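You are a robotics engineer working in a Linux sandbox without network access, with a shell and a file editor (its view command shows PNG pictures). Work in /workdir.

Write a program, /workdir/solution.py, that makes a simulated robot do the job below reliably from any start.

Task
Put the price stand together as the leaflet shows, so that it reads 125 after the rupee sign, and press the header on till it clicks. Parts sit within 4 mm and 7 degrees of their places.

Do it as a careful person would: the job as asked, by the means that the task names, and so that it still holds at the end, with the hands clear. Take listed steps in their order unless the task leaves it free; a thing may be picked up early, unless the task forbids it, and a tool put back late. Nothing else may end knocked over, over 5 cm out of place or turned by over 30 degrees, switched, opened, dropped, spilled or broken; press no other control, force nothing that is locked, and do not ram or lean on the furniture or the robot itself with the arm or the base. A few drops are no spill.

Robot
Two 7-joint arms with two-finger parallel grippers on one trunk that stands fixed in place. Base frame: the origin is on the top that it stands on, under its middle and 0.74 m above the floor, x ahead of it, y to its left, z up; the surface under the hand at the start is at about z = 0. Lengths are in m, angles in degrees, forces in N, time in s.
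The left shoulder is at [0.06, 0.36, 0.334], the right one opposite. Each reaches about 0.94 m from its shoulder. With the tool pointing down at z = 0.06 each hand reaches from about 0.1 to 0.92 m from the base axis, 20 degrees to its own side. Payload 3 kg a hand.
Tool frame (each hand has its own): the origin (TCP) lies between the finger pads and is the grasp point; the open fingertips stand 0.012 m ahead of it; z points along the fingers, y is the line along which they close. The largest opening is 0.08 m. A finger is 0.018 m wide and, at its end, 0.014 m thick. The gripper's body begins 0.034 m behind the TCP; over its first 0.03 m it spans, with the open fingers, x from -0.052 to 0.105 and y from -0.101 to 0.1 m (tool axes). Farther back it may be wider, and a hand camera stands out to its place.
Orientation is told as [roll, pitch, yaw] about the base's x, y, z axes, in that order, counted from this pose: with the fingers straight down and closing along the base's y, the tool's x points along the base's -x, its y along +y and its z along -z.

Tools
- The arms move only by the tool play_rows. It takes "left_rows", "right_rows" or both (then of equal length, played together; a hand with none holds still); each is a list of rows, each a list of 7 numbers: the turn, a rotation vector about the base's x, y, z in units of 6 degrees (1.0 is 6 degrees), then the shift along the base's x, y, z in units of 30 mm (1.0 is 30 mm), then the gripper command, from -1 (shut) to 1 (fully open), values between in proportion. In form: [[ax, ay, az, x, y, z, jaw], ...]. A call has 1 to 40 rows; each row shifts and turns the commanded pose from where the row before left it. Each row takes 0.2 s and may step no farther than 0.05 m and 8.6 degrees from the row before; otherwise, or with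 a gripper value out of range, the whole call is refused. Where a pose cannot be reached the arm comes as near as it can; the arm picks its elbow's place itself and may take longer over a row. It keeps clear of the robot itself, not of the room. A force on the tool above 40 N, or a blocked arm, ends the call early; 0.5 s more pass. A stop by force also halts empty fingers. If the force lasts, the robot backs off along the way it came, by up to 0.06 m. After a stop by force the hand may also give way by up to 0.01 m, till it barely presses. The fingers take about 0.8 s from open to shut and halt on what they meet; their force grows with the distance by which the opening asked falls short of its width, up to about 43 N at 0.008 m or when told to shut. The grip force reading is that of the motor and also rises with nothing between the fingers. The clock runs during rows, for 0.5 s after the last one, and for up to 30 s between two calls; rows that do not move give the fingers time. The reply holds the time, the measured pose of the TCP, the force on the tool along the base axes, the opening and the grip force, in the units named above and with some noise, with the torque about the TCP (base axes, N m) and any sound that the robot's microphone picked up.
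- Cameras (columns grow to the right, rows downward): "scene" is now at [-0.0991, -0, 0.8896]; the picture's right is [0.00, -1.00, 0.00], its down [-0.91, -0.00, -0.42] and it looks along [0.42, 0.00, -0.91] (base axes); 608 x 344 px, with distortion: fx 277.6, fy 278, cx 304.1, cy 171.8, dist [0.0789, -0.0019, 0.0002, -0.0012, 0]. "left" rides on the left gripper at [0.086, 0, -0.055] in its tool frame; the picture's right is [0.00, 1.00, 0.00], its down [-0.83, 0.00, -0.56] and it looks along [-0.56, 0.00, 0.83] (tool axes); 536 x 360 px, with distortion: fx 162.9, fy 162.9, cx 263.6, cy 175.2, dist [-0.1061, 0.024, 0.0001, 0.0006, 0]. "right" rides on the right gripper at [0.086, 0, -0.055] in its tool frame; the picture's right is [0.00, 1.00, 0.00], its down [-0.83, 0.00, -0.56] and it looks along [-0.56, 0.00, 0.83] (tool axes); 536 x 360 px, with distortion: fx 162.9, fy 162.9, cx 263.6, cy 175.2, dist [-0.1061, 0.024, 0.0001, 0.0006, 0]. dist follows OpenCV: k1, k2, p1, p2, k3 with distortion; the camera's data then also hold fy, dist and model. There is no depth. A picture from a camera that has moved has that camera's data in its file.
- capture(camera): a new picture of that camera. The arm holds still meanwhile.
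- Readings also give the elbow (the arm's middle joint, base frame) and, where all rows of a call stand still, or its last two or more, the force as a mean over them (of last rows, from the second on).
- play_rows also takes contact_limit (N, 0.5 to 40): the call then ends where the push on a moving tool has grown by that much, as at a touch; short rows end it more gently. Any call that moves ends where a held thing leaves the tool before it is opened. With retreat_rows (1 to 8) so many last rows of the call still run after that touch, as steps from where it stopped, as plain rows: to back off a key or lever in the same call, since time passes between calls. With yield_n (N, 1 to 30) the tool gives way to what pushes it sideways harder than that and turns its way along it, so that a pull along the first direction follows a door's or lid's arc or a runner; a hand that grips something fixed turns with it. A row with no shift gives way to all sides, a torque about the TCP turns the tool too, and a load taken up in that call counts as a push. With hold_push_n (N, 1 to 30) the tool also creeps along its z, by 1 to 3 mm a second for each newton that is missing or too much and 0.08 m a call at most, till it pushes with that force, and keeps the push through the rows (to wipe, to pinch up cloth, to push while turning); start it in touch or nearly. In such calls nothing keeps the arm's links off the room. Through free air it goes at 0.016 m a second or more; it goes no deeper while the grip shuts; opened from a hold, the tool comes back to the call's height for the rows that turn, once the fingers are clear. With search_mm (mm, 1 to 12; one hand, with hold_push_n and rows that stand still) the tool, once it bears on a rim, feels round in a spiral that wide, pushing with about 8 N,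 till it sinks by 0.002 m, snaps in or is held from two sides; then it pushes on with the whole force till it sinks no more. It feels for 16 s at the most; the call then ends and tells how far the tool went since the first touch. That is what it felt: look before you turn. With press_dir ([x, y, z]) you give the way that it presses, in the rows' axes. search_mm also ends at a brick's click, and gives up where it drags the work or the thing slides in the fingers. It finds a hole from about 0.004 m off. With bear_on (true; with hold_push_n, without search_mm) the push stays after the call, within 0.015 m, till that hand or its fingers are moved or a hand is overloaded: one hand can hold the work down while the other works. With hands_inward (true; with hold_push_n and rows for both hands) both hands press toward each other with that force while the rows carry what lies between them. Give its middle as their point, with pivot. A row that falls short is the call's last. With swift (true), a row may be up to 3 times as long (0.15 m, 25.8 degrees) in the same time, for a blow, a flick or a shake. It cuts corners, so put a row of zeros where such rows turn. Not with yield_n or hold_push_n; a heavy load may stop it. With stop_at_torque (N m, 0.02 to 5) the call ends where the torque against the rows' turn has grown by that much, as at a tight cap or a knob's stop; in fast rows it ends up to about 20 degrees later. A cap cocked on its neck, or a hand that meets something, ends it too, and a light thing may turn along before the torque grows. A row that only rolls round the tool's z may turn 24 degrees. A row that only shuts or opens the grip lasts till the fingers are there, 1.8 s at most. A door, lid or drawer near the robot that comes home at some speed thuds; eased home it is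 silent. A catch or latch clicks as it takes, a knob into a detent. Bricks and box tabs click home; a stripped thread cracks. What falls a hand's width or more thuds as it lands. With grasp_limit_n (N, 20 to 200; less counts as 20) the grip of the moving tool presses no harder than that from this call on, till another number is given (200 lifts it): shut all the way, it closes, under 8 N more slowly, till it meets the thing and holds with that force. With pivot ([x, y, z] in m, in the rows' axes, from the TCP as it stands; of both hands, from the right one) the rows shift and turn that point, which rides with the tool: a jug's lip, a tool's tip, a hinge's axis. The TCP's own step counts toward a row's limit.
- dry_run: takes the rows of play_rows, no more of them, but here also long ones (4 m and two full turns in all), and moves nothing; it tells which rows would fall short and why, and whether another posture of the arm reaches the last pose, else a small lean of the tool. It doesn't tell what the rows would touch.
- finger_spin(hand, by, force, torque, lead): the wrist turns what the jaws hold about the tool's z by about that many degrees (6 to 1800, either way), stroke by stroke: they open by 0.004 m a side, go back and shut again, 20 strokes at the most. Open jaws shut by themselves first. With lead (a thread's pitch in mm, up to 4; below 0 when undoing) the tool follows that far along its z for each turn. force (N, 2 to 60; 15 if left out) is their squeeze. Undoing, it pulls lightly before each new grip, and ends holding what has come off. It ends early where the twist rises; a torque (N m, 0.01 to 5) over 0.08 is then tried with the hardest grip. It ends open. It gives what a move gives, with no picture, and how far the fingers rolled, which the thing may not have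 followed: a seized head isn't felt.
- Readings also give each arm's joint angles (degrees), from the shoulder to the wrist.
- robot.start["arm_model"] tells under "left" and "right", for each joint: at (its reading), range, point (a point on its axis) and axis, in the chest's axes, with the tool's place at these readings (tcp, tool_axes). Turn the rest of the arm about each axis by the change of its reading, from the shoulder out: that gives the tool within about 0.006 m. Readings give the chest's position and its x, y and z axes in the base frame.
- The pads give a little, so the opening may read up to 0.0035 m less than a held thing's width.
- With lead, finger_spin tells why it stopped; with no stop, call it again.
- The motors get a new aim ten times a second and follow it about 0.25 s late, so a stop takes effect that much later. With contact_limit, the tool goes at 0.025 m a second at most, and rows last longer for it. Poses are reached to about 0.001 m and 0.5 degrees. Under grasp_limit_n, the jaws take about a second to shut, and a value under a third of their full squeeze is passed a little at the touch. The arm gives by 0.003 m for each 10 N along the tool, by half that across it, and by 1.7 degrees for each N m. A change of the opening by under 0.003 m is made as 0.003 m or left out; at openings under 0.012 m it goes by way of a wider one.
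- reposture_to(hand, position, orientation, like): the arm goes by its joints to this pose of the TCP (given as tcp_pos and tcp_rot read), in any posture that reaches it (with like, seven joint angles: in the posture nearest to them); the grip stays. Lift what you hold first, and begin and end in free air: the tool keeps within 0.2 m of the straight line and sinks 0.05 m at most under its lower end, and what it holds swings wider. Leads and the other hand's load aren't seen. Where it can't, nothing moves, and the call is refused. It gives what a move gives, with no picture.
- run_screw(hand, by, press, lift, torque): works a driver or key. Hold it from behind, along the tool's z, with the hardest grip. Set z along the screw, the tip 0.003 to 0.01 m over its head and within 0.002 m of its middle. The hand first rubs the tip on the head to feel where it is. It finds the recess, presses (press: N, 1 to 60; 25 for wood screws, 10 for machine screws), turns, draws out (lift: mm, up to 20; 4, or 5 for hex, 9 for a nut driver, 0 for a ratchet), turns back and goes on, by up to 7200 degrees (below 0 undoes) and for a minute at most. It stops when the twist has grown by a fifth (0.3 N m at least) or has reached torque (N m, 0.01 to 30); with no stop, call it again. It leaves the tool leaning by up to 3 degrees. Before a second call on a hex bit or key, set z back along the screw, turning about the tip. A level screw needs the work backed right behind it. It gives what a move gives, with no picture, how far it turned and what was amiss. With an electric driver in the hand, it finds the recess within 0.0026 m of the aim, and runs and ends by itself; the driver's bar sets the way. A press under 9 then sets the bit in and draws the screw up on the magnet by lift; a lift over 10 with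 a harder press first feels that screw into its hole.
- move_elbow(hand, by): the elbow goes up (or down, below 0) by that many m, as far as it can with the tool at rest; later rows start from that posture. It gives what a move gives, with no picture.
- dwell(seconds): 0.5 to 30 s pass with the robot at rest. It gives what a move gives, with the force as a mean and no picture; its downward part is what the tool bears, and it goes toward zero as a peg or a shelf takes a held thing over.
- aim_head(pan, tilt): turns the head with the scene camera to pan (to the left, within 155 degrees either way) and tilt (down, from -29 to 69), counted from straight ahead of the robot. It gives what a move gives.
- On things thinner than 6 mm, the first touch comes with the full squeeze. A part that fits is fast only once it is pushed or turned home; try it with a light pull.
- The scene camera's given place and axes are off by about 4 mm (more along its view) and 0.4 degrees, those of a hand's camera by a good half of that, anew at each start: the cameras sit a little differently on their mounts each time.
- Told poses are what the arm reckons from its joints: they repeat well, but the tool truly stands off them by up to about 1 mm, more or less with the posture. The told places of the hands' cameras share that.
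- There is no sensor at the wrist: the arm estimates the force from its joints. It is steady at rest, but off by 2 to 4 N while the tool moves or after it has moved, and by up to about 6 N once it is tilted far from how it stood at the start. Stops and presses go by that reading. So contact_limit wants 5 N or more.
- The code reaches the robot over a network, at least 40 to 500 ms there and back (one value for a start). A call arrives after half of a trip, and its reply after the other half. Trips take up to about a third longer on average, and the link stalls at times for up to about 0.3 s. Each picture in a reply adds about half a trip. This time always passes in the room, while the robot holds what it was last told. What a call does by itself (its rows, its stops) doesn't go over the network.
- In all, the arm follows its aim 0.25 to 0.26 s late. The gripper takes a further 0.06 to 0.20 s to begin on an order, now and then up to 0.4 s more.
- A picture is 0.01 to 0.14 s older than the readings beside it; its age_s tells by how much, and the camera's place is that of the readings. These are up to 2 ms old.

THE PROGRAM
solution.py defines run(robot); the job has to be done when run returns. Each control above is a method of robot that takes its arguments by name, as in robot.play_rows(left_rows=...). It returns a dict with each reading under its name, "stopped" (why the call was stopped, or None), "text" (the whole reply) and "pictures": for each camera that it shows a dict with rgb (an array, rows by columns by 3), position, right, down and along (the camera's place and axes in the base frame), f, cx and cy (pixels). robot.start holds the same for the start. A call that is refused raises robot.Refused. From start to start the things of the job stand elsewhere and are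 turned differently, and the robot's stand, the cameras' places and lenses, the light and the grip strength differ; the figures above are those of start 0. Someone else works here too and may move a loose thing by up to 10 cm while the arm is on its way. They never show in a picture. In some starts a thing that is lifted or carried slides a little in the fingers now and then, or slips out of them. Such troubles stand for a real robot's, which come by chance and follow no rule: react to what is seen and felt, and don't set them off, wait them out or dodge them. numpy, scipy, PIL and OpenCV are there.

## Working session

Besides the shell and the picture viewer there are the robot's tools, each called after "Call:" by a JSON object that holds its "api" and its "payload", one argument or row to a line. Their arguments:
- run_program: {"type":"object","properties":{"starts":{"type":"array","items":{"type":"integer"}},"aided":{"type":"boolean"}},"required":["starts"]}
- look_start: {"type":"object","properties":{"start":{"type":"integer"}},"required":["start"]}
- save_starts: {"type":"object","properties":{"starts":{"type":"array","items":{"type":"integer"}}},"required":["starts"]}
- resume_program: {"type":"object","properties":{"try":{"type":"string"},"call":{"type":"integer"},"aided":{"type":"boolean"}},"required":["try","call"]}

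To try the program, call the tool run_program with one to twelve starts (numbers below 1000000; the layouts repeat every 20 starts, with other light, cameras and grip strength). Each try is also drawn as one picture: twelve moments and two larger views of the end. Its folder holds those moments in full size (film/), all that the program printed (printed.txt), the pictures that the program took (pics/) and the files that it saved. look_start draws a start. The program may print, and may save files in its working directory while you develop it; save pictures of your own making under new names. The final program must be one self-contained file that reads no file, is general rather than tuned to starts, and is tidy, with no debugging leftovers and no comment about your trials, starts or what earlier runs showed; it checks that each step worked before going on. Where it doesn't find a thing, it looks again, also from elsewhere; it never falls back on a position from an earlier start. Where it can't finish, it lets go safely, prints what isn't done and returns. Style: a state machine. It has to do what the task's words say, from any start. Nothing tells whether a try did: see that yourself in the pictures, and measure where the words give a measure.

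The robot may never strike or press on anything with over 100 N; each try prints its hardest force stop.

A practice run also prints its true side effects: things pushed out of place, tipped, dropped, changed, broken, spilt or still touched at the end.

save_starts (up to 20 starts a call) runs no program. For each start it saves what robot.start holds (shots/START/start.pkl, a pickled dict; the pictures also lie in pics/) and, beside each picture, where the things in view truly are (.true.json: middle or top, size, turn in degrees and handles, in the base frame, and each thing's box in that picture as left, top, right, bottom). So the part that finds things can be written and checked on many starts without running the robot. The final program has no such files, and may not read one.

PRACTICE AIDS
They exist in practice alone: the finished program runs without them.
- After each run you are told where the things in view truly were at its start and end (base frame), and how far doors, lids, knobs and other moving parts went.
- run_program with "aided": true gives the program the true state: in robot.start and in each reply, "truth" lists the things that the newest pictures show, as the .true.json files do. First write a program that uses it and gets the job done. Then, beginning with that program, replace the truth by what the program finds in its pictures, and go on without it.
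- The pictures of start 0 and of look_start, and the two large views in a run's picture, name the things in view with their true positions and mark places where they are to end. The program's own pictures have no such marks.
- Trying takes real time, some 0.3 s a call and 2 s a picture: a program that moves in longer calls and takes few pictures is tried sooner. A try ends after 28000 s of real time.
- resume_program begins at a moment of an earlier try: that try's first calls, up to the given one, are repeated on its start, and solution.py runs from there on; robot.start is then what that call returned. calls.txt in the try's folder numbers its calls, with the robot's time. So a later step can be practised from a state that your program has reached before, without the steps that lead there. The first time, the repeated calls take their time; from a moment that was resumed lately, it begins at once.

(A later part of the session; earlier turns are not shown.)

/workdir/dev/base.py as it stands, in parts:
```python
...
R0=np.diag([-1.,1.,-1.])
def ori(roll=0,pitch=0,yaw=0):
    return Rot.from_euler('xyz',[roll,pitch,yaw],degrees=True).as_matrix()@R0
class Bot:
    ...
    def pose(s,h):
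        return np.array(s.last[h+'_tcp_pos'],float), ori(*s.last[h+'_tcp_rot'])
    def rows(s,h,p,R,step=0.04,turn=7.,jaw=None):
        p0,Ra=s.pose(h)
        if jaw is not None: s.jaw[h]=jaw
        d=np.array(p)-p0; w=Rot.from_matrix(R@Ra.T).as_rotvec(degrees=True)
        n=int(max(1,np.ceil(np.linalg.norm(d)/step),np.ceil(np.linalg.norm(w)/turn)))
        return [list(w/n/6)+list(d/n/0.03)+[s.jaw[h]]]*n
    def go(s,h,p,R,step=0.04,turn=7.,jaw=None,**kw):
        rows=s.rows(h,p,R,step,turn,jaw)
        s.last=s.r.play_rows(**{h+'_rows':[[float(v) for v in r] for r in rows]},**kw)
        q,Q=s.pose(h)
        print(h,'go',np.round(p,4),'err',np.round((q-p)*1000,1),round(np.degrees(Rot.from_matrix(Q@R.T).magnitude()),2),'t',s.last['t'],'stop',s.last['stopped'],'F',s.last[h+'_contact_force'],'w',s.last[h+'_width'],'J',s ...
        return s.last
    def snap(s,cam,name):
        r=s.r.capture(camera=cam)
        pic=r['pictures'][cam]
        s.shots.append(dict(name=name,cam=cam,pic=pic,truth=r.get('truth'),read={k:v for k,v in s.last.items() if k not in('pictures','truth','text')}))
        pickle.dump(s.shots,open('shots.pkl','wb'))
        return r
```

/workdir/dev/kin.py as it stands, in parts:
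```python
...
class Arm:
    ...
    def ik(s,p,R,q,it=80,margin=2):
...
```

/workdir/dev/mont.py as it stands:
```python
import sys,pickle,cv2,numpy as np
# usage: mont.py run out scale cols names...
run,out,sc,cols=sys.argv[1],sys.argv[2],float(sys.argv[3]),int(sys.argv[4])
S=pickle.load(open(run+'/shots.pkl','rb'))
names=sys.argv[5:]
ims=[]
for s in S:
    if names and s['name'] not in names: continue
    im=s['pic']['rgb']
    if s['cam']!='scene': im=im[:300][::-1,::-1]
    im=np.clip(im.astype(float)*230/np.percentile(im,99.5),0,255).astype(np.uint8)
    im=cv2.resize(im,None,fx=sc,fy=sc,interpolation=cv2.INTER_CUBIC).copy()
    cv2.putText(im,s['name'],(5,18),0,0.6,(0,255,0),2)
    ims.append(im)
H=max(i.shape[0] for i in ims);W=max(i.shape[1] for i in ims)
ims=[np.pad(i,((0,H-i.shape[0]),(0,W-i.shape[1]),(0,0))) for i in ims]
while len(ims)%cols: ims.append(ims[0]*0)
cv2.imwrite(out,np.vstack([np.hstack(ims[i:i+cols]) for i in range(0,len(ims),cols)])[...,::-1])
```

```bash
cd /workdir; cat >> dev/base.py <<'E'
    def jump(s,h,p,R,like=None):
        if like is None:
            a=Arm(s.r.start,h); sg=1 if h=='right' else -1
            b=np.degrees(np.arctan2(p[1]+sg*0.36,p[0]-0.06))
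            yaw=Rot.from_matrix(R@R0.T).as_euler('xyz',degrees=True)[2]
            q7=(sg*(b-yaw)+225)%360-225
            like,ok=a.ik(np.array(p),R,[sg*b,0,0,120,0,60,q7])
            print('  ik',ok,np.round(like))
        e=Rot.from_matrix(R@R0.T).as_euler('xyz',degrees=True)
        try:
            s.last=s.r.reposture_to(hand=h,position=[float(v) for v in p],orientation=[float(v) for v in e],like=[float(v) for v in like])
        except s.r.Refused as ex:
            print('REFUSED',ex); return None
        q,Q=s.pose(h)
        print(h,'jump',np.round(p,4),'err',np.round((q-p)*1000,1),round(np.degrees(Rot.from_matrix(Q@R.T).magnitude()),2),'t',s.last['t'],'stop',s.last['stopped'],'J',s.last[h+'_joint angles'])
        return s.last
    def dry(s,h,p,R):
        r=s.r.dry_run(**{h+'_rows':[[float(v) for v in r] for r in s.rows(h,p,R,0.02,5)]})
        print('dry',np.round(p,3),r['text'],{k:v for k,v in r.items() if k not in('text','truth','pictures')})
def truth(robot):
    t=robot.start['truth']
    return {x['name']:x for x in (t['things'] if isinstance(t,dict) else t)}
E
cat dev/kin.py dev/base.py > solution.py; cat >> solution.py <<'E'
def run(robot):
    b=Bot(robot)
    T=truth(robot); print(T['square stem'])
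    for h in('left','right'):
        p,R=b.pose(h); b.go(h,[p[0],p[1],0.38],R)
    b.jump('left',[0.25,0.75,0.38],ori(0,0,60))
    b.jump('left',[-0.2,0.65,0.38],ori(0,0,130))
    b.jump('right',[0.35,-0.05,0.35],ori(0,0,60))
    b.snap('right','over'); b.snap('scene','s0')
    b.go('right',[0.30,0.2,0.22],ori(0,0,84))
    b.snap('right','over2'); b.snap('scene','s1')
    c=np.array(T['square stem']['centre']); yw=T['square stem']['yaw']+180
    for lean in (0,15,30):
        R=Rot.from_euler('z',yw-90,degrees=True).as_matrix()@Rot.from_euler('x',lean,degrees=True).as_matrix()@ori(0,0,90)
        print('lean',lean)
        b.dry('right',[c[0],c[1],0.18],R)
        b.dry('right',[c[0],c[1],0.08],R)
    for y in (yw-90,yw+90):
        b.dry('right',[c[0],c[1],0.08],ori(0,0,y))
    for n in ('offer header','price frame'):
        c=np.array(T[n]['centre'])
        b.dry('right',[c[0],c[1],0.08],ori(0,0,yw))
    # repeatability of small steps
    for k in range(3):
        b.last=robot.play_rows(right_rows=[[0,0,0,0,0,0,1]]); print(b.last['right_tcp_pos'],b.last['right_tcp_rot'])
    for k in range(6):
        b.last=robot.play_rows(right_rows=[[0,0,0,0.01,0,0,1]]); print(b.last['right_tcp_pos'],b.last['right_tcp_rot'])
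    for k in range(6):
        b.last=robot.play_rows(right_rows=[[0,0,0,-0.01,0.01,0,1]]); print(b.last['right_tcp_pos'],b.last['right_tcp_rot'])
    for k in range(4):
        b.go('right',[0.27,0.22,0.2],ori(0,0,84))
    b.snap('right','over3'); b.snap('scene','s2')
E
```

```text
(no output)
```

Call:
{"api": "run_program", "payload": {
  "starts": [15],
  "aided": true
}}

```text
start 15: the program ran to its end; ended at 39 s after 41 calls; force stops 0; side effects: none; picture: runs/003_start15/film.png
truly, at the start (base frame, m): price stand foot middle [0.198, 0.027, 0.023], turned -49.0 degrees; square stem middle [0.159, 0.28, 0.049], turned -96.0 degrees; price frame middle [0.291, 0.266, 0.057], turned -96.0 degrees; rupee sign tile middle [0.182, -0.207, 0.043], turned -88.0 degrees; figure two tile middle [0.25, -0.141, 0.065], turned -88.0 degrees; figure five tile middle [0.18, -0.143, 0.043], turned -88.0 degrees; offer header middle [0.216, 0.274, 0.053], turned -96.0 degrees; price stand leaflet middle [0.485, 0.057, 0.133], turned -97.0 degrees; figure three tile middle [0.252, -0.205, 0.065], turned -88.0 degrees; parts holder middle [0.226, 0.273, 0.017], turned -96.0 degrees; tile holder middle [0.217, -0.206, 0.02], turned -88.0 degrees
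truly, at the end (base frame, m): price stand foot middle [0.198, 0.027, 0.023], turned -49.0 degrees; square stem middle [0.159, 0.28, 0.049], turned -96.0 degrees; price frame middle [0.291, 0.266, 0.057], turned -96.0 degrees; rupee sign tile middle [0.182, -0.207, 0.043], turned -88.0 degrees; figure five tile middle [0.18, -0.143, 0.043], turned -88.0 degrees; offer header middle [0.216, 0.274, 0.053], turned -96.0 degrees; parts holder middle [0.226, 0.273, 0.017], turned -96.0 degrees; price stand leaflet middle [0.485, 0.057, 0.133], turned -97.0 degrees
5.0 degrees; no clear posture reaches the last pose from here) {'stopped': None, 'right hand would fall short': "row 14, 15, 16, 17, 18 (row 14: the arm would meet the robot's body; short by 0.011 m and 5.0 degrees; no clear posture reaches the last pose from here)"}
dry [0.159 0.28  0.08 ] right hand would fall short: row 16, 17, 18, 19 (row 16: the arm would meet the robot's body; short by 0.007 m and 3.0 degrees; no clear posture reaches the last pose from here) {'stopped': None, 'right hand would fall short': "row 16, 17, 18, 19 (row 16: the arm would meet the robot's body; short by 0.007 m and 3.0 degrees; no clear posture reaches the last pose from here)"}
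dry [0.216 0.274 0.08 ] right hand would fall short: row 9, 10 (row 9: the arm would meet the robot's body; short by 0.014 m and 0.0 degrees; no clear posture reaches the last pose from here; it does with the tool turned by [3.0, 30.0, 0.0] degrees about the base axes) {'stopped': None, 'right hand would fall short': "row 9, 10 (row 9: the arm would meet the robot's body; short by 0.014 m and 0.0 degrees; no clear posture reaches the last pose from here; it does with the tool turned by [3.0, 30.0, 0.0] degrees about the base axes)"}
dry [0.291 0.266 0.08 ] every row is in reach {'stopped': None, 'every row is in reach': ''}
[0.3009, 0.1997, 0.2206] [0.2, 0.0, 83.9]
[0.3009, 0.1997, 0.2206] [0.2, 0.0, 83.9]
[0.3009, 0.1997, 0.2207] [0.2, 0.0, 83.9]
[0.3009, 0.1997, 0.2206] [0.2, 0.0, 83.9]
[0.3007, 0.2, 0.2195] [0.2, 0.0, 83.9]
[0.3007, 0.1999, 0.2196] [0.2, 0.0, 83.9]
[0.3008, 0.1999, 0.2196] [0.2, 0.0, 83.9]
[0.3022, 0.1995, 0.2194] [0.2, 0.0, 83.9]
[0.3021, 0.1995, 0.2193] [0.2, 0.0, 83.9]
[0.3017, 0.2004, 0.2196] [0.2, 0.0, 83.9]
[0.3017, 0.2003, 0.2195] [0.2, 0.0, 83.9]
[0.3017, 0.2004, 0.2195] [0.2, 0.0, 83.9]
[0.301, 0.2013, 0.2193] [0.2, 0.0, 83.9]
[0.3011, 0.2012, 0.2193] [0.2, 0.0, 83.9]
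[0.3003, 0.201, 0.2193] [0.2, 0.0, 83.9]
right go [0.27 0.22 0.2 ] err [0.2 0.3 0.6] 0.14 t 34.8 stop None F [1.3, -0.2, 0.9] w 0.08 J [57.7, 20.9, 13.2, 111.2, -6.1, 48.6, -9.8] []
right go [0.27 0.22 0.2 ] err [ 0.1  0.5 -0.7] 0.22 t 35.8 stop None F [0.1, -1.0, 2.0] w 0.08 J [57.7, 21.1, 13.2, 111.2, -6.1, 48.4, -9.8] []
right go [0.27 0.22 0.2 ] err [-0.1 -0.4  0.6] 0.57 t 36.8 stop None F [1.1, 0.4, 0.7] w 0.08 J [57.8, 21.0, 13.2, 111.0, -6.5, 49.0, -9.9] []
right go [0.27 0.22 0.2 ] err [ 0.1 -0.1 -0.1] 0.46 t 37.8 stop None F [0.3, -0.9, 0.8] w 0.08 J [57.7, 20.7, 13.1, 111.7, -6.4, 47.8, -9.5] []
```

```bash
cd /workdir; cut -c1-330 runs/003_start15/printed.txt | head -24; python3 dev/mont.py runs/003_start15 /tmp/a.png 1.5 2
```

```text
{'name': 'square stem', 'centre': [0.159, 0.28, 0.049], 'size': [0.02, 0.02, 0.085], 'yaw': -96.0, 'tilt': 0, 'foot_top_z': [0.006, 0.091]}
left go [0.5191 0.2202 0.38  ] err [-0.3  0.3  1. ] 0.1 t 1.1 stop None F [0.9, 0.3, -1.8] w 0.08 J [10.5, -13.8, 6.0, 126.5, 1.6, 67.1, 15.7] []
right go [ 0.5458 -0.3129  0.38  ] err [-0.7  0.2  0.2] 0.0 t 2.3 stop None F [0.2, -1.3, -1.8] w 0.08 J [2.1, -12.3, 3.2, 125.1, 0.7, 67.1, 5.0] []
  ik True [-64. -22.  -0. 134.  -0.  67.  -4.]
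left jump [0.25 0.75 0.38] err [-0.6  0.  -0.3] 0.33 t 5.5 stop None J [-63.7, -21.9, -0.3, 134.6, 0.0, 67.1, -3.9]
  ik True [-132.  -30.   -0.  141.   -0.   69.   -2.]
left jump [-0.2   0.65  0.38] err [-0.4 -0.1  0.1] 0.22 t 8.3 stop None J [-128.1, -30.0, -3.3, 141.1, -1.7, 68.8, -0.2]
  ik True [ 47. -22.   0. 139.  -0.  63. -13.]
right jump [ 0.35 -0.05  0.35] err [-0.5  0.3  0.6] 0.22 t 10.5 stop None J [45.8, -22.3, 1.2, 139.3, 0.3, 62.9, -13.3]
right go [0.3  0.2  0.22] err [ 1.  -0.2  0.9] 0.24 t 14.4 stop None F [0.2, -0.5, 0.8] w 0.08 J [55.0, 17.9, 12.3, 112.3, -4.7, 50.3, -14.1] []
lean 0
dry [0.159 0.28  0.18 ] right hand would fall short: row 7, 8, 9 (row 7: the arm would meet the other arm; short by 0.016 m and 0.0 degrees; no clear posture reaches the last pose from here; it does with the tool turned by [3.0, 30.0, 0.0] degrees about the base axes) {'stopped': None, 'right hand would fall short': 'row 7, 8, 9
dry [0.159 0.28  0.08 ] right hand would fall short: row 9, 10, 11 (row 9: the arm would meet the robot's body; short by 0.02 m and 0.0 degrees; no clear posture reaches the last pose from here) {'stopped': None, 'right hand would fall short': "row 9, 10, 11 (row 9: the arm would meet the robot's body; short by 0.02 m and 0.0 de
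lean 15
dry [0.159 0.28  0.18 ] right hand would fall short: row 8, 9 (row 8: the arm would meet the other arm; short by 0.007 m and 1.0 degrees; no clear posture reaches the last pose from here; it does with the tool turned by [3.0, 29.0, 8.0] degrees about the base axes) {'stopped': None, 'right hand would fall short': 'row 8, 9 (row 
dry [0.159 0.28  0.08 ] right hand would fall short: row 9, 10, 11 (row 9: the arm would meet the robot's body; short by 0.018 m and 1.0 degrees; no clear posture reaches the last pose from here) {'stopped': None, 'right hand would fall short': "row 9, 10, 11 (row 9: the arm would meet the robot's body; short by 0.018 m and 1.0 
lean 30
dry [0.159 0.28  0.18 ] right hand would fall short: row 9 (row 9: the arm would meet the other arm; short by 0.015 m and 3.0 degrees; no clear posture reaches the last pose from here; it does with the tool turned by [1.0, 13.0, 7.0] degrees about the base axes) {'stopped': None, 'right hand would fall short': 'row 9 (row 9: the
dry [0.159 0.28  0.08 ] right hand would fall short: row 9, 10, 11 (row 9: the arm would meet the robot's body; short by 0.016 m and 2.0 degrees; no clear posture reaches the last pose from here) {'stopped': None, 'right hand would fall short': "row 9, 10, 11 (row 9: the arm would meet the robot's body; short by 0.016 m and 2.0 
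dry [0.159 0.28  0.08 ] right hand would fall short: row 14, 15, 16, 17, 18 (row 14: the arm would meet the robot's body; short by 0.011 m and 5.0 degrees; no clear posture reaches the last pose from here) {'stopped': None, 'right hand would fall short': "row 14, 15, 16, 17, 18 (row 14: the arm would meet the robot's body; short
dry [0.159 0.28  0.08 ] right hand would fall short: row 16, 17, 18, 19 (row 16: the arm would meet the robot's body; short by 0.007 m and 3.0 degrees; no clear posture reaches the last pose from here) {'stopped': None, 'right hand would fall short': "row 16, 17, 18, 19 (row 16: the arm would meet the robot's body; short by 0.00
dry [0.216 0.274 0.08 ] right hand would fall short: row 9, 10 (row 9: the arm would meet the robot's body; short by 0.014 m and 0.0 degrees; no clear posture reaches the last pose from here; it does with the tool turned by [3.0, 30.0, 0.0] degrees about the base axes) {'stopped': None, 'right hand would fall short': "row 9, 10 
dry [0.291 0.266 0.08 ] every row is in reach {'stopped': None, 'every row is in reach': ''}
[0.3009, 0.1997, 0.2206] [0.2, 0.0, 83.9]
```

View /tmp/a.png

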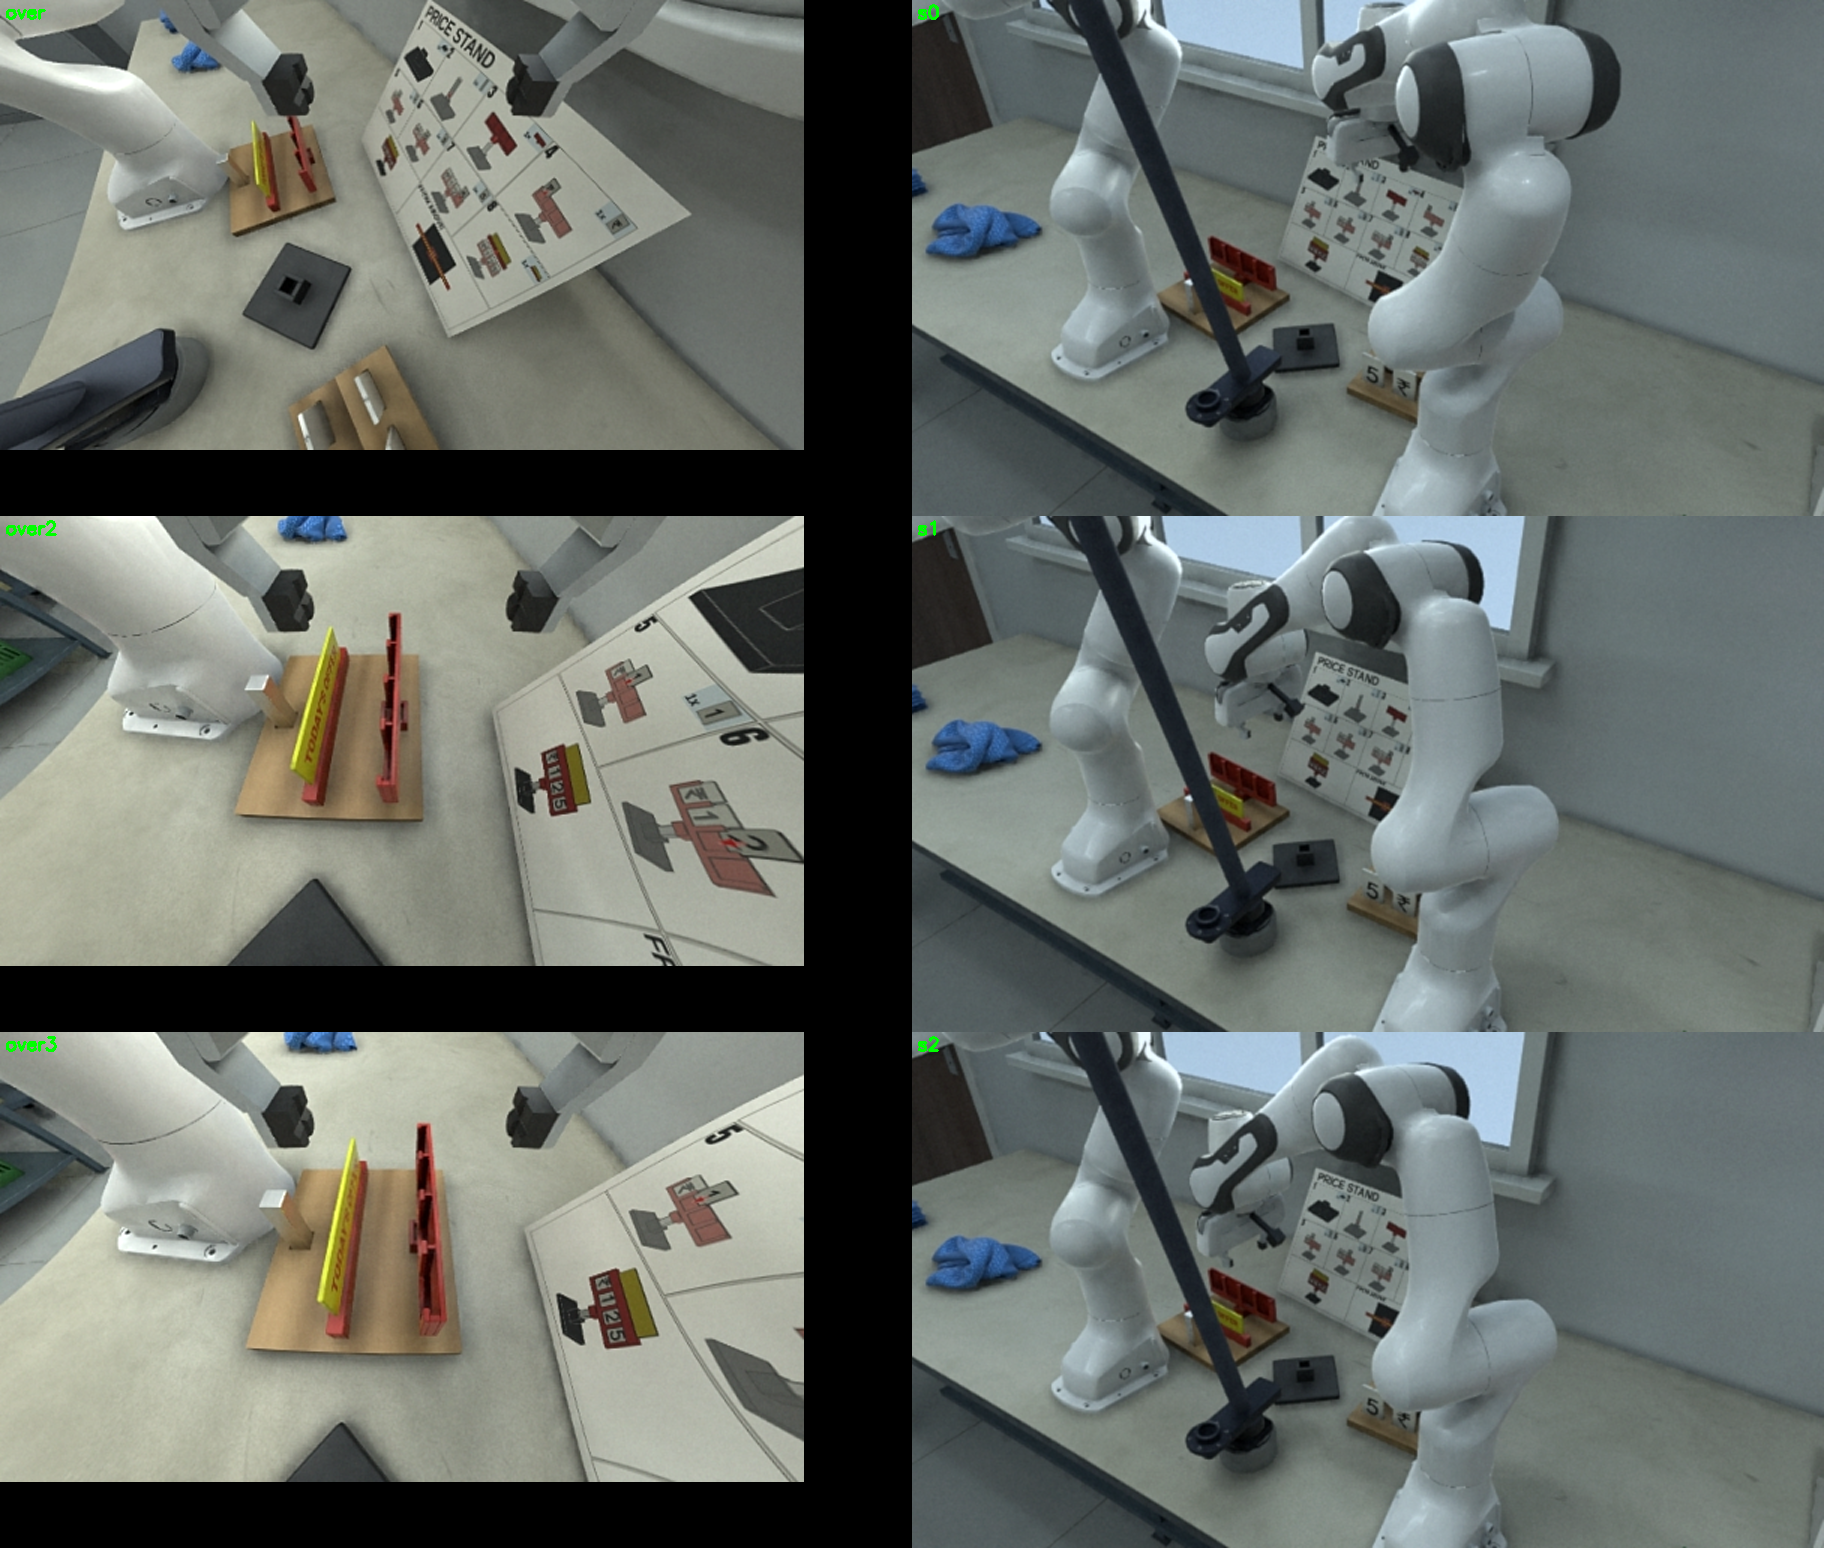

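```bash
cd /workdir; cat >> dev/base.py <<'E'
def rz(a): return Rot.from_euler('z',a,degrees=True).as_matrix()
def ry(a): return Rot.from_euler('y',a,degrees=True).as_matrix()
def rx(a): return Rot.from_euler('x',a,degrees=True).as_matrix()
def path_ok(b,h,poses):
    p0,Ra=b.pose(h); rows=[]
    for p,R in poses:
        d=np.array(p)-p0; w=Rot.from_matrix(R@Ra.T).as_rotvec(degrees=True)
        n=int(max(1,np.ceil(np.linalg.norm(d)/0.04),np.ceil(np.linalg.norm(w)/12)))
        rows+=[[float(v) for v in list(w/n/6)+list(d/n/0.03)+[1]]]*n
        p0,Ra=np.array(p),R
    t=b.r.dry_run(**{h+'_rows':rows})['text']
    if 'every row' in t: return 'OK'
    import re
    m=re.search(r'row (\d+): (.*?); short by ([\d.]+) m and ([\d.]+)',t)
    return '%s/%d %s %s'%(m.group(1),len(rows),m.group(2)[-12:],m.group(3)) if m else t
E
cat dev/kin.py dev/base.py > solution.py; cat >> solution.py <<'E'
def run(robot):
    b=Bot(robot)
    T=truth(robot)
    for h in('left','right'):
        p,R=b.pose(h); b.go(h,[p[0],p[1],0.38],R)
    b.jump('left',[0.25,0.75,0.38],ori(0,0,60))
    b.jump('left',[-0.22,0.62,0.38],ori(0,0,137))
    b.jump('right',[0.30,0.1,0.25],ori(0,0,45))
    H=T['offer header']; yw=H['yaw']+90; Y=rz(yw)
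    c=np.array(H['centre'])+Y@[-0.058,0,0]; c[2]=0.082
    print('stem',c)
    for lean in (0,15,25,35,45,55):
        R=Y@ry(lean)@R0
        print('stem lean',lean,path_ok(b,'right',[(c+Y@[0.06,-0.1,0.08],R),(c-0.04*R[:,2],R),(c,R),(c+[0,0,0.025],R),(c+Y@[0,-0.1,0.03],R)]))
    for lean in (0,12):
        R=Y@ry(lean)@rz(180)@R0
        print('stem back lean',lean,path_ok(b,'right',[(c+Y@[0.06,-0.1,0.08],Y@rz(100)@R0),(c+Y@[0.06,-0.1,0.08],R),(c-0.04*R[:,2],R),(c,R),(c+[0,0,0.025],R),(c+Y@[0,-0.1,0.03],R)]))
    for off in (0,0.02,0.03,0.04,0.05,0.06):
        c=np.array(H['centre'])+Y@[0,-off,0]; c[2]=0.078; R=Y@ori(0,0,90)
        print('header off',off,path_ok(b,'right',[(c+Y@[0,-0.1,0.04],R),(c+[0,0,0.035],R),(c,R)]))
    b.jump('right',[0.35,-0.35,0.38],ori(0,0,0))
    b.jump('right',[0.25,-0.75,0.38],ori(0,0,-60))
    b.jump('right',[-0.22,-0.62,0.38],ori(0,0,-137))
    b.jump('left',[0.25,0.75,0.38],ori(0,0,60))
    b.jump('left',[0.35,0.35,0.38],ori(0,0,0))
    b.jump('left',[0.30,-0.0,0.25],ori(0,0,-60))
    H=T['figure two tile']; Y=rz(H['yaw']+90)
    for n,o,z in (('rupee',[-0.07,-0.064,0],0.068),('one',[0,-0.128,0],0.09),('five',[-0.07,0,0],0.068)):
        for off,lean in ((0,0),(0.01,0),(0.01,12),(0.01,25)):
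            c=np.array(H['centre'])+Y@o+Y@[0,off,0]; c[2]=z; R=Y@rx(-lean)@ori(0,0,-90)
            r=path_ok(b,'left',[(c+Y@[0,0.1,0.05],R),(c+[0,0,0.035],R),(c,R)])
            print(n,np.round(c,3),off,lean,r)
            if r=='OK': break
E
```

```text
(no output)
```

Call:
{"api": "run_program", "payload": {
  "starts": [15,18,2],
  "aided": true
}}

```text
start 15: the program ran to its end; ended at 32 s after 28 calls; force stops 0; side effects: none; picture: runs/004_start15/film.png
truly, at the start (base frame, m): price stand foot middle [0.198, 0.027, 0.023], turned -49.0 degrees; square stem middle [0.159, 0.28, 0.049], turned -96.0 degrees; price frame middle [0.291, 0.266, 0.057], turned -96.0 degrees; rupee sign tile middle [0.182, -0.207, 0.043], turned -88.0 degrees; figure two tile middle [0.25, -0.141, 0.065], turned -88.0 degrees; figure five tile middle [0.18, -0.143, 0.043], turned -88.0 degrees; offer header middle [0.216, 0.274, 0.053], turned -96.0 degrees; price stand leaflet middle [0.485, 0.057, 0.133], turned -97.0 degrees; figure three tile middle [0.252, -0.205, 0.065], turned -88.0 degrees; parts holder middle [0.226, 0.273, 0.017], turned -96.0 degrees; tile holder middle [0.217, -0.206, 0.02], turned -88.0 degrees
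truly, at the end (base frame, m): price stand foot middle [0.198, 0.027, 0.023], turned -49.0 degrees; square stem middle [0.159, 0.28, 0.049], turned -96.0 degrees; price frame middle [0.291, 0.266, 0.057], turned -96.0 degrees; rupee sign tile middle [0.182, -0.207, 0.043], turned -88.0 degrees; figure five tile middle [0.18, -0.143, 0.043], turned -88.0 degrees; offer header middle [0.216, 0.274, 0.053], turned -96.0 degrees; price stand leaflet middle [0.485, 0.057, 0.133], turned -97.0 degrees; tile holder middle [0.217, -0.206, 0.02], turned -88.0 degrees; parts holder middle [0.226, 0.273, 0.017], turned -96.0 degrees; rakhi packet middle [-0.085, -0.675, 0.009], turned -87.0 degrees
left go [0.5191 0.2202 0.38  ] err [-0.3  0.3  1. ] 0.1 t 1.1 stop None F [0.9, 0.3, -1.8] w 0.08 J [10.5, -13.8, 6.0, 126.5, 1.6, 67.1, 15.7] []
right go [ 0.5458 -0.3129  0.38  ] err [-0.7  0.2  0.2] 0.0 t 2.3 stop None F [0.2, -1.3, -1.8] w 0.08 J [2.1, -12.3, 3.2, 125.1, 0.7, 67.1, 5.0] []
  ik True [-64. -22.  -0. 134.  -0.  67.  -4.]
left jump [0.25 0.75 0.38] err [-0.3 -0.3  0.1] 0.3 t 5.5 stop None J [-63.6, -21.8, -0.5, 134.4, 0.1, 67.4, -4.1]
  ik True [-137.  -31.   -0.  142.   -0.   69.   -0.]
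left jump [-0.22  0.62  0.38] err [ 0.1 -0.3  0.3] 0.22 t 8.5 stop None J [-133.4, -31.5, -3.3, 142.3, -1.7, 69.2, 1.6]
  ik True [ 62.   1.   0. 130.  -0.  49.  17.]
right jump [0.3  0.1  0.25] err [-0.3  0.  -0.1] 0.3 t 11.1 stop None J [50.8, 1.0, 11.8, 130.3, -0.6, 48.9, 17.9]
stem [0.15831773 0.28006265 0.082     ]
stem lean 0 8/14 he other arm 0.006
stem lean 15 8/13 he other arm 0.02
stem lean 25 9/13 he other arm 0.03
stem lean 35 10/14 robot's body 0.019
stem lean 45 10/14 robot's body 0.016
stem lean 55 11/15 robot's body 0.014
stem back lean 0 15/21 he other arm 0.006
stem back lean 12 16/20 robot's body 0.034
header off 0 8/9 robot's body 0.022
header off 0.02 9/9 robot's body 0.035
header off 0.03 OK
header off 0.04 OK
header off 0.05 OK
header off 0.06 OK
  ik True [  2. -50.  -0. 154.  -0.  76.   2.]
right jump [ 0.35 -0.35  0.38] err [ 0.2 -0.3 -0.1] 0.1 t 17.2 stop None J [1.9, -50.2, 0.0, 154.2, 0.0, 76.0, 2.0]
  ik True [-64. -22.  -0. 134.  -0.  67.  -4.]
right jump [ 0.25 -0.75  0.38] err [-0.5 -0.4  0.4] 0.25 t 20.2 stop None J [-63.8, -21.6, -0.2, 134.1, -0.2, 67.8, -4.1]
  ik True [-137.  -31.   -0.  142.   -0.   69.   -0.]
right jump [-0.22 -0.62  0.38] err [-0.5  0.4 -0.1] 0.37 t 23.2 stop None J [-133.2, -31.4, -3.6, 142.2, -1.7, 69.2, 1.1]
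  ik True [-64. -22.  -0. 134.  -0.  67.  -4.]
left jump [0.25 0.75 0.38] err [0.7 0.3 0.1] 0.25 t 26.1 stop None J [-64.6, -21.5, 0.6, 134.1, 0.1, 67.7, -4.2]
  ik True [  2. -50.   0. 154.   0.  76.   2.]
left jump [0.35 0.35 0.38] err [ 0.2  0.3 -0.2] 0.22 t 28.9 stop None J [1.7, -50.2, 0.3, 154.1, 0.0, 76.2, 1.9]
  ik True [ 56. -13.   0. 146.   0.  47.  -4.]
left jump [ 0.3  -0.    0.25] err [ 0.2 -0.6 -0.5] 0.22 t 31.5 stop None J [56.4, -13.0, -0.1, 146.4, -0.2, 46.6, -3.3]
rupee [ 0.182 -0.207  0.068] 0 0 OK
one [ 0.254 -0.269  0.09 ] 0 0 OK
five [ 0.18  -0.143  0.068] 0 0 OK

start 18: the program ran to its end; ended at 22 s after 32 calls; force stops 3, the hardest at 44 N; side effects: none; picture: runs/004_start18/film.png
truly, at the start (base frame, m): price stand foot middle [0.163, -0.038, 0.023], turned 76.0 degrees; price frame middle [0.295, 0.236, 0.057], turned -88.0 degrees; rupee sign tile middle [0.177, -0.259, 0.043], turned -95.0 degrees; figure one tile middle [0.241, -0.329, 0.065], turned -95.0 degrees; figure two tile middle [0.252, -0.201, 0.065], turned -95.0 degrees; figure five tile middle [0.183, -0.195, 0.043], turned -95.0 degrees; offer header middle [0.22, 0.233, 0.053], turned -88.0 degrees; price stand leaflet middle [0.431, -0.125, 0.133], turned -91.0 degrees; figure three tile middle [0.247, -0.265, 0.065], turned -95.0 degrees; tile holder middle [0.212, -0.262, 0.02], turned -95.0 degrees; figure seven tile middle [0.171, -0.322, 0.043], turned -95.0 degrees
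truly, at the end (base frame, m): price stand foot middle [0.163, -0.038, 0.023], turned 76.0 degrees; rupee sign tile middle [0.177, -0.259, 0.043], turned -95.0 degrees; figure one tile middle [0.241, -0.329, 0.065], turned -95.0 degrees; figure two tile middle [0.252, -0.201, 0.065], turned -95.0 degrees; figure five tile middle [0.183, -0.195, 0.043], turned -95.0 degrees; offer header middle [0.22, 0.233, 0.053], turned -88.0 degrees; price stand leaflet middle [0.431, -0.125, 0.133], turned -91.0 degrees; figure three tile middle [0.247, -0.265, 0.065], turned -95.0 degrees; parts holder middle [0.23, 0.233, 0.017], turned -88.0 degrees; tile holder middle [0.212, -0.262, 0.02], turned -95.0 degrees; figure seven tile middle [0.171, -0.322, 0.043], turned -95.0 degrees; rakhi packet middle [-0.085, -0.725, 0.009], turned -87.0 degrees
 (the readings are from after the stop); the commanded pose is now the measured one J [19.1, 0.4, 1.9, 110.6, -0.1, 68.6, 27.3]
  ik True [-137.  -31.   -0.  142.   -0.   69.   -0.]
left jump [-0.22  0.62  0.38] err [ 781.6 -413.8    4.6] 128.96 t 5.2 stop stopped (left hand): the force on the tool passed its limit at 40 N (the readings are from after the stop); the commanded pose is now the measured one J [17.3, -2.4, 0.5, 112.4, -2.3, 75.9, 26.6]
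  ik True [ 62.   1.   0. 130.  -0.  49.  17.]
right jump [0.3  0.1  0.25] err [-0.3  0.4  0.3] 0.25 t 8.0 stop None J [53.4, 1.1, 9.2, 130.2, -0.5, 48.9, 17.8]
stem [0.16203533 0.23097583 0.082     ]
stem lean 0 9/13 robot's body 0.037
stem lean 15 8/12 robot's body 0.016
stem lean 25 OK
stem lean 35 OK
stem lean 45 OK
stem lean 55 OK
stem back lean 0 17/21 robot's body 0.037
stem back lean 12 16/20 robot's body 0.029
header off 0 OK
header off 0.02 OK
header off 0.03 OK
header off 0.04 OK
header off 0.05 OK
header off 0.06 OK
  ik True [  2. -50.   0. 154.   0.  76.   2.]
right jump [ 0.35 -0.35  0.38] err [-0.3 -0.8  0.1] 0.17 t 10.8 stop None J [1.9, -50.5, 0.0, 154.3, -0.1, 76.0, 1.9]
  ik True [-64. -22.  -0. 134.  -0.  67.  -4.]
right jump [ 0.25 -0.75  0.38] err [-0.3  0.  -0.3] 0.22 t 13.4 stop None J [-63.7, -21.8, -0.3, 134.4, -0.1, 67.3, -4.1]
  ik True [-137.  -31.   -0.  142.   -0.   69.   -0.]
right jump [-0.22 -0.62  0.38] err [0.1 0.2 0.2] 0.22 t 16.1 stop None J [-133.2, -31.5, -3.5, 142.3, -1.8, 69.1, 1.5]
  ik True [-64. -22.  -0. 134.  -0.  67.  -4.]
left jump [0.25 0.75 0.38] err [ 311.1 -540.5    3.7] 53.8 t 17.2 stop stopped (left hand): the force on the tool passed its limit at 44 N (the readings are from after the stop); the commanded pose is now the measured one J [17.2, -2.6, 0.6, 112.7, -3.2, 75.9, 25.4]
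  ik True [  2. -50.  -0. 154.  -0.  76.   2.]
left jump [0.35 0.35 0.38] err [-0.5  0.5 -0.5] 0.1 t 19.3 stop None J [2.0, -50.4, -0.1, 154.3, 0.0, 76.0, 2.0]
  ik True [ 56. -13.   0. 146.  -0.  47.  -4.]
left jump [ 0.3  -0.    0.25] err [ 0.1 -0.5 -0.3] 0.3 t 21.6 stop None J [56.7, -13.0, -0.4, 146.4, -0.2, 46.7, -3.2]
rupee [ 0.177 -0.259  0.068] 0 0 9/10 robot's body 0.008
rupee [ 0.178 -0.249  0.068] 0.01 0 OK
one [ 0.241 -0.329  0.09 ] 0 0 11/11 robot's body 0.029
one [ 0.242 -0.319  0.09 ] 0.01 0 11/11 robot's body 0.029
one [ 0.242 -0.319  0.09 ] 0.01 12 11/11 robot's body 0.026
one [ 0.242 -0.319  0.09 ] 0.01 25 11/11 robot's body 0.025
five [ 0.182 -0.195  0.068] 0 0 OK

start 2: the program ran to its end; ended at 28 s after 28 calls; force stops 0; side effects: none; picture: runs/004_start2/film.png
truly, at the start (base frame, m): price stand foot middle [0.226, 0.0, 0.023], turned 168.0 degrees; square stem middle [0.164, 0.261, 0.049], turned -93.0 degrees; price frame middle [0.296, 0.255, 0.057], turned -93.0 degrees; rupee sign tile middle [0.178, -0.209, 0.043], turned -91.0 degrees; figure one tile middle [0.248, -0.273, 0.065], turned -91.0 degrees; figure two tile middle [0.249, -0.145, 0.065], turned -91.0 degrees; figure five tile middle [0.179, -0.145, 0.043], turned -91.0 degrees; offer header middle [0.222, 0.258, 0.053], turned -93.0 degrees; price stand leaflet middle [0.473, -0.008, 0.133], turned -94.0 degrees; figure three tile middle [0.248, -0.209, 0.065], turned -91.0 degrees; tile holder middle [0.213, -0.209, 0.02], turned -91.0 degrees; parts holder middle [0.232, 0.258, 0.017], turned -93.0 degrees; figure seven tile middle [0.178, -0.273, 0.043], turned -91.0 degrees
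truly, at the end (base frame, m): price stand foot middle [0.226, 0.0, 0.023], turned 168.0 degrees; square stem middle [0.164, 0.261, 0.049], turned -93.0 degrees; price frame middle [0.296, 0.255, 0.057], turned -93.0 degrees; rupee sign tile middle [0.178, -0.209, 0.043], turned -91.0 degrees; figure one tile middle [0.248, -0.273, 0.065], turned -91.0 degrees; figure two tile middle [0.249, -0.145, 0.065], turned -91.0 degrees; figure five tile middle [0.179, -0.145, 0.043], turned -91.0 degrees; offer header middle [0.222, 0.258, 0.053], turned -93.0 degrees; price stand leaflet middle [0.473, -0.008, 0.133], turned -94.0 degrees; figure three tile middle [0.248, -0.209, 0.065], turned -91.0 degrees; tile holder middle [0.213, -0.209, 0.02], turned -91.0 degrees; parts holder middle [0.232, 0.258, 0.017], turned -93.0 degrees; figure seven tile middle [0.178, -0.273, 0.043], turned -91.0 degrees; rakhi packet middle [-0.085, -0.675, 0.009], turned -87.0 degrees
left go [0.5243 0.1954 0.38  ] err [-0.5  0.   0.4] 0.0 t 1.2 stop None F [0.4, -1.4, 0.4] w 0.0799 J [14.2, -11.5, 5.0, 124.3, 1.1, 67.2, 18.7] []
right go [ 0.5408 -0.3141  0.38  ] err [-0.5  0.   0.5] 0.0 t 2.6 stop None F [-0.3, 1.5, 1.4] w 0.0799 J [3.5, -13.1, 1.8, 126.0, 0.4, 67.1, 5.0] []
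  ik True [-64. -22.   0. 134.   0.  67.  -4.]
left jump [0.25 0.75 0.38] err [-0.2 -0.1  0.2] 0.22 t 5.7 stop None J [-63.9, -21.8, -0.1, 134.4, -0.1, 67.4, -4.1]
  ik True [-137.  -31.    0.  142.    0.   69.   -0.]
left jump [-0.22  0.62  0.38] err [-0.5 -0.2 -0.1] 0.25 t 8.5 stop None J [-133.6, -31.3, -3.2, 142.2, -1.6, 69.2, 1.4]
  ik True [ 62.   1.   0. 130.   0.  49.  17.]
right jump [0.3  0.1  0.25] err [ 0.3  0.5 -0.1] 0.14 t 11.1 stop None J [51.0, 1.1, 11.5, 130.2, -0.2, 48.8, 17.7]
stem [0.16407949 0.26103549 0.082     ]
stem lean 0 8/13 he other arm 0.012
stem lean 15 10/13 robot's body 0.023
stem lean 25 10/13 robot's body 0.013
stem lean 35 10/13 robot's body 0.023
stem lean 45 11/15 robot's body 0.004
stem lean 55 11/15 robot's body 0.004
stem back lean 0 16/21 he other arm 0.009
stem back lean 12 16/20 robot's body 0.015
header off 0 9/9 robot's body 0.029
header off 0.02 OK
header off 0.03 OK
header off 0.04 OK
header off 0.05 OK
header off 0.06 OK
  ik True [  2. -50.  -0. 154.   0.  76.   2.]
right jump [ 0.35 -0.35  0.38] err [ 0.  -0.1 -0.4] 0.1 t 14.6 stop None J [2.0, -50.3, -0.1, 154.3, 0.0, 75.9, 1.9]
  ik True [-64. -22.   0. 134.   0.  67.  -4.]
right jump [ 0.25 -0.75  0.38] err [-0.4 -0.1  0. ] 0.3 t 17.4 stop None J [-63.6, -21.6, -0.4, 134.2, -0.3, 67.6, -4.0]
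  ik True [-137.  -31.    0.  142.    0.   69.   -0.]
right jump [-0.22 -0.62  0.38] err [-0.5  0.2  0.6] 0.24 t 20.2 stop None J [-133.3, -31.5, -3.5, 142.2, -1.7, 69.1, 1.5]
  ik True [-64. -22.   0. 134.   0.  67.  -4.]
left jump [0.25 0.75 0.38] err [ 0.7  0.  -0.3] 0.24 t 23.1 stop None J [-64.3, -21.8, 0.4, 134.4, -0.1, 67.2, -4.1]
  ik True [  2. -50.   0. 154.   0.  76.   2.]
left jump [0.35 0.35 0.38] err [-0.3  0.2 -0.3] 0.3 t 25.8 stop None J [1.9, -50.2, 0.1, 154.2, 0.0, 76.2, 1.8]
  ik True [ 56. -13.   0. 146.   0.  47.  -4.]
left jump [ 0.3  -0.    0.25] err [ 0.1 -0.5 -0.1] 0.14 t 28.1 stop None J [56.3, -13.0, 0.0, 146.3, -0.1, 46.8, -3.5]
rupee [ 0.178 -0.208  0.068] 0 0 OK
one [ 0.247 -0.273  0.09 ] 0 0 OK
five [ 0.179 -0.144  0.068] 0 0 OK
```

View /workdir/runs/004_start18/film.png

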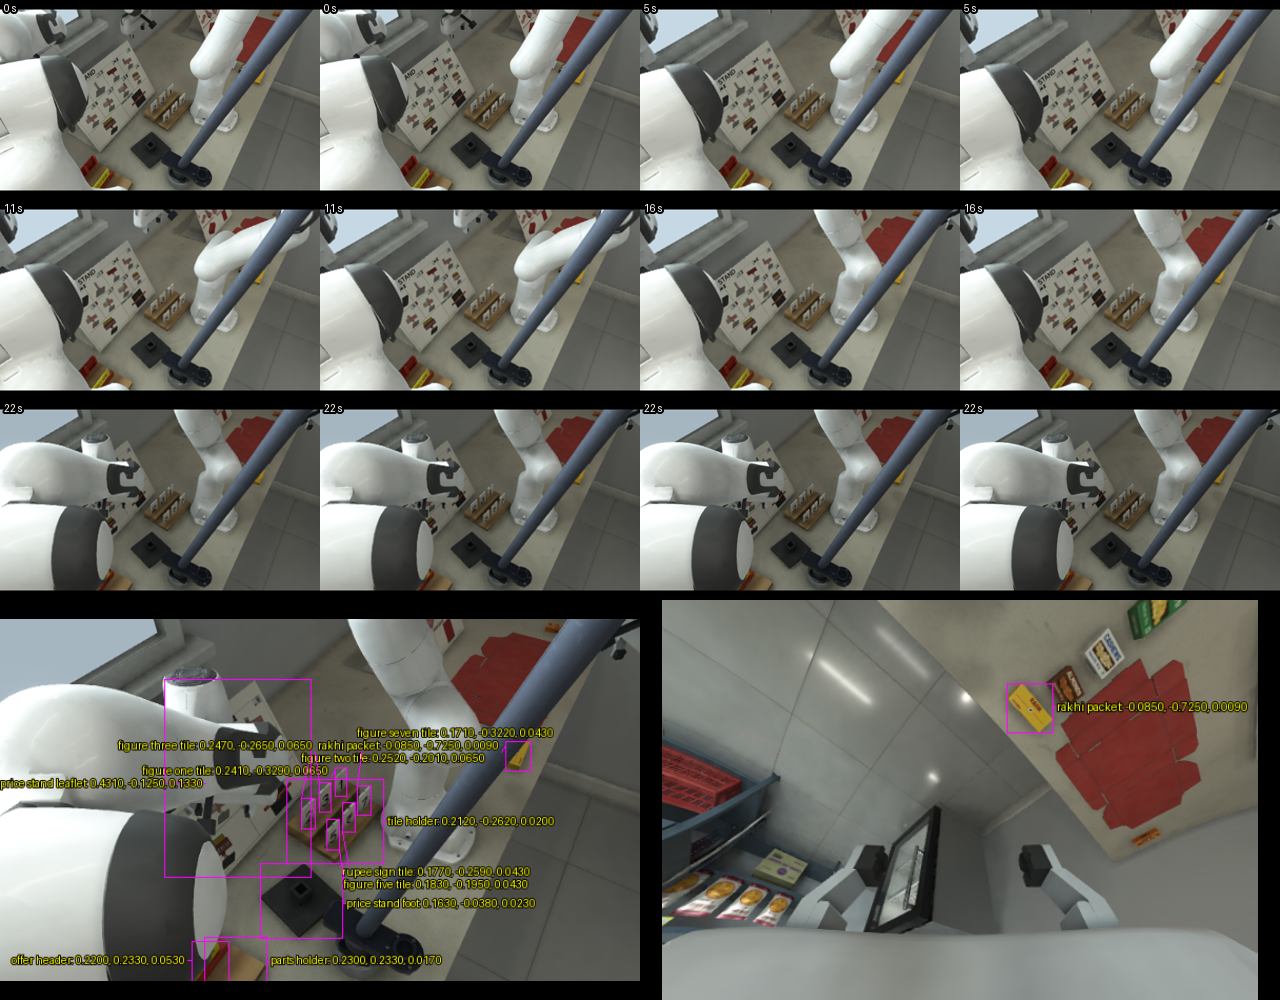

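```bash
cd /workdir; head -6 runs/004_start18/printed.txt | cut -c1-400; cat > /tmp/a.py <<'E'
import pickle,cv2,numpy as np
ims=[]
for i in (18,15,2,0,10,3):
    s=pickle.load(open(f'shots/{i}/start.pkl','rb'))
    im=s['pictures']['right']['rgb'][::-1,::-1]; im=np.clip(im*(230/np.percentile(im,99)),0,255).astype(np.uint8).copy()
    cv2.putText(im,'%d %s'%(i,s['right_tcp_pos']),(5,18),0,0.6,(0,255,0),2); ims.append(im)
cv2.imwrite('/tmp/a.png',np.vstack([np.hstack(ims[:3]),np.hstack(ims[3:])])[...,::-1])
E
python3 /tmp/a.py
```

```text
left go [0.556  0.0651 0.38  ] err [-0.2  0.1  0.4] 0.1 t 1.0 stop None F [-1.1, -0.1, -0.5] w 0.0799 J [24.3, 3.2, 6.5, 107.3, -0.4, 69.4, 31.0] []
right go [ 0.4975 -0.4333  0.38  ] err [-0.5 -0.1  0. ] 0.0 t 2.4 stop None F [-0.4, -0.1, -0.7] w 0.0799 J [-10.7, -20.1, 1.0, 132.8, 0.4, 67.2, -9.9] []
  ik True [-64. -22.  -0. 134.  -0.  67.  -4.]
left jump [0.25 0.75 0.38] err [ 334.7 -591.1    2.1] 53.8 t 3.8 stop stopped (left hand): the force on the tool passed its limit at 40 N (the readings are from after the stop); the commanded pose is now the measured one J [19.1, 0.4, 1.9, 110.6, -0.1, 68.6, 27.3]
  ik True [-137.  -31.   -0.  142.   -0.   69.   -0.]
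left jump [-0.22  0.62  0.38] err [ 781.6 -413.8    4.6] 128.96 t 5.2 stop stopped (left hand): the force on the tool passed its limit at 40 N (the readings are from after the stop); the commanded pose is now the measured one J [17.3, -2.4, 0.5, 112.4, -2.3, 75.9, 26.6]
```

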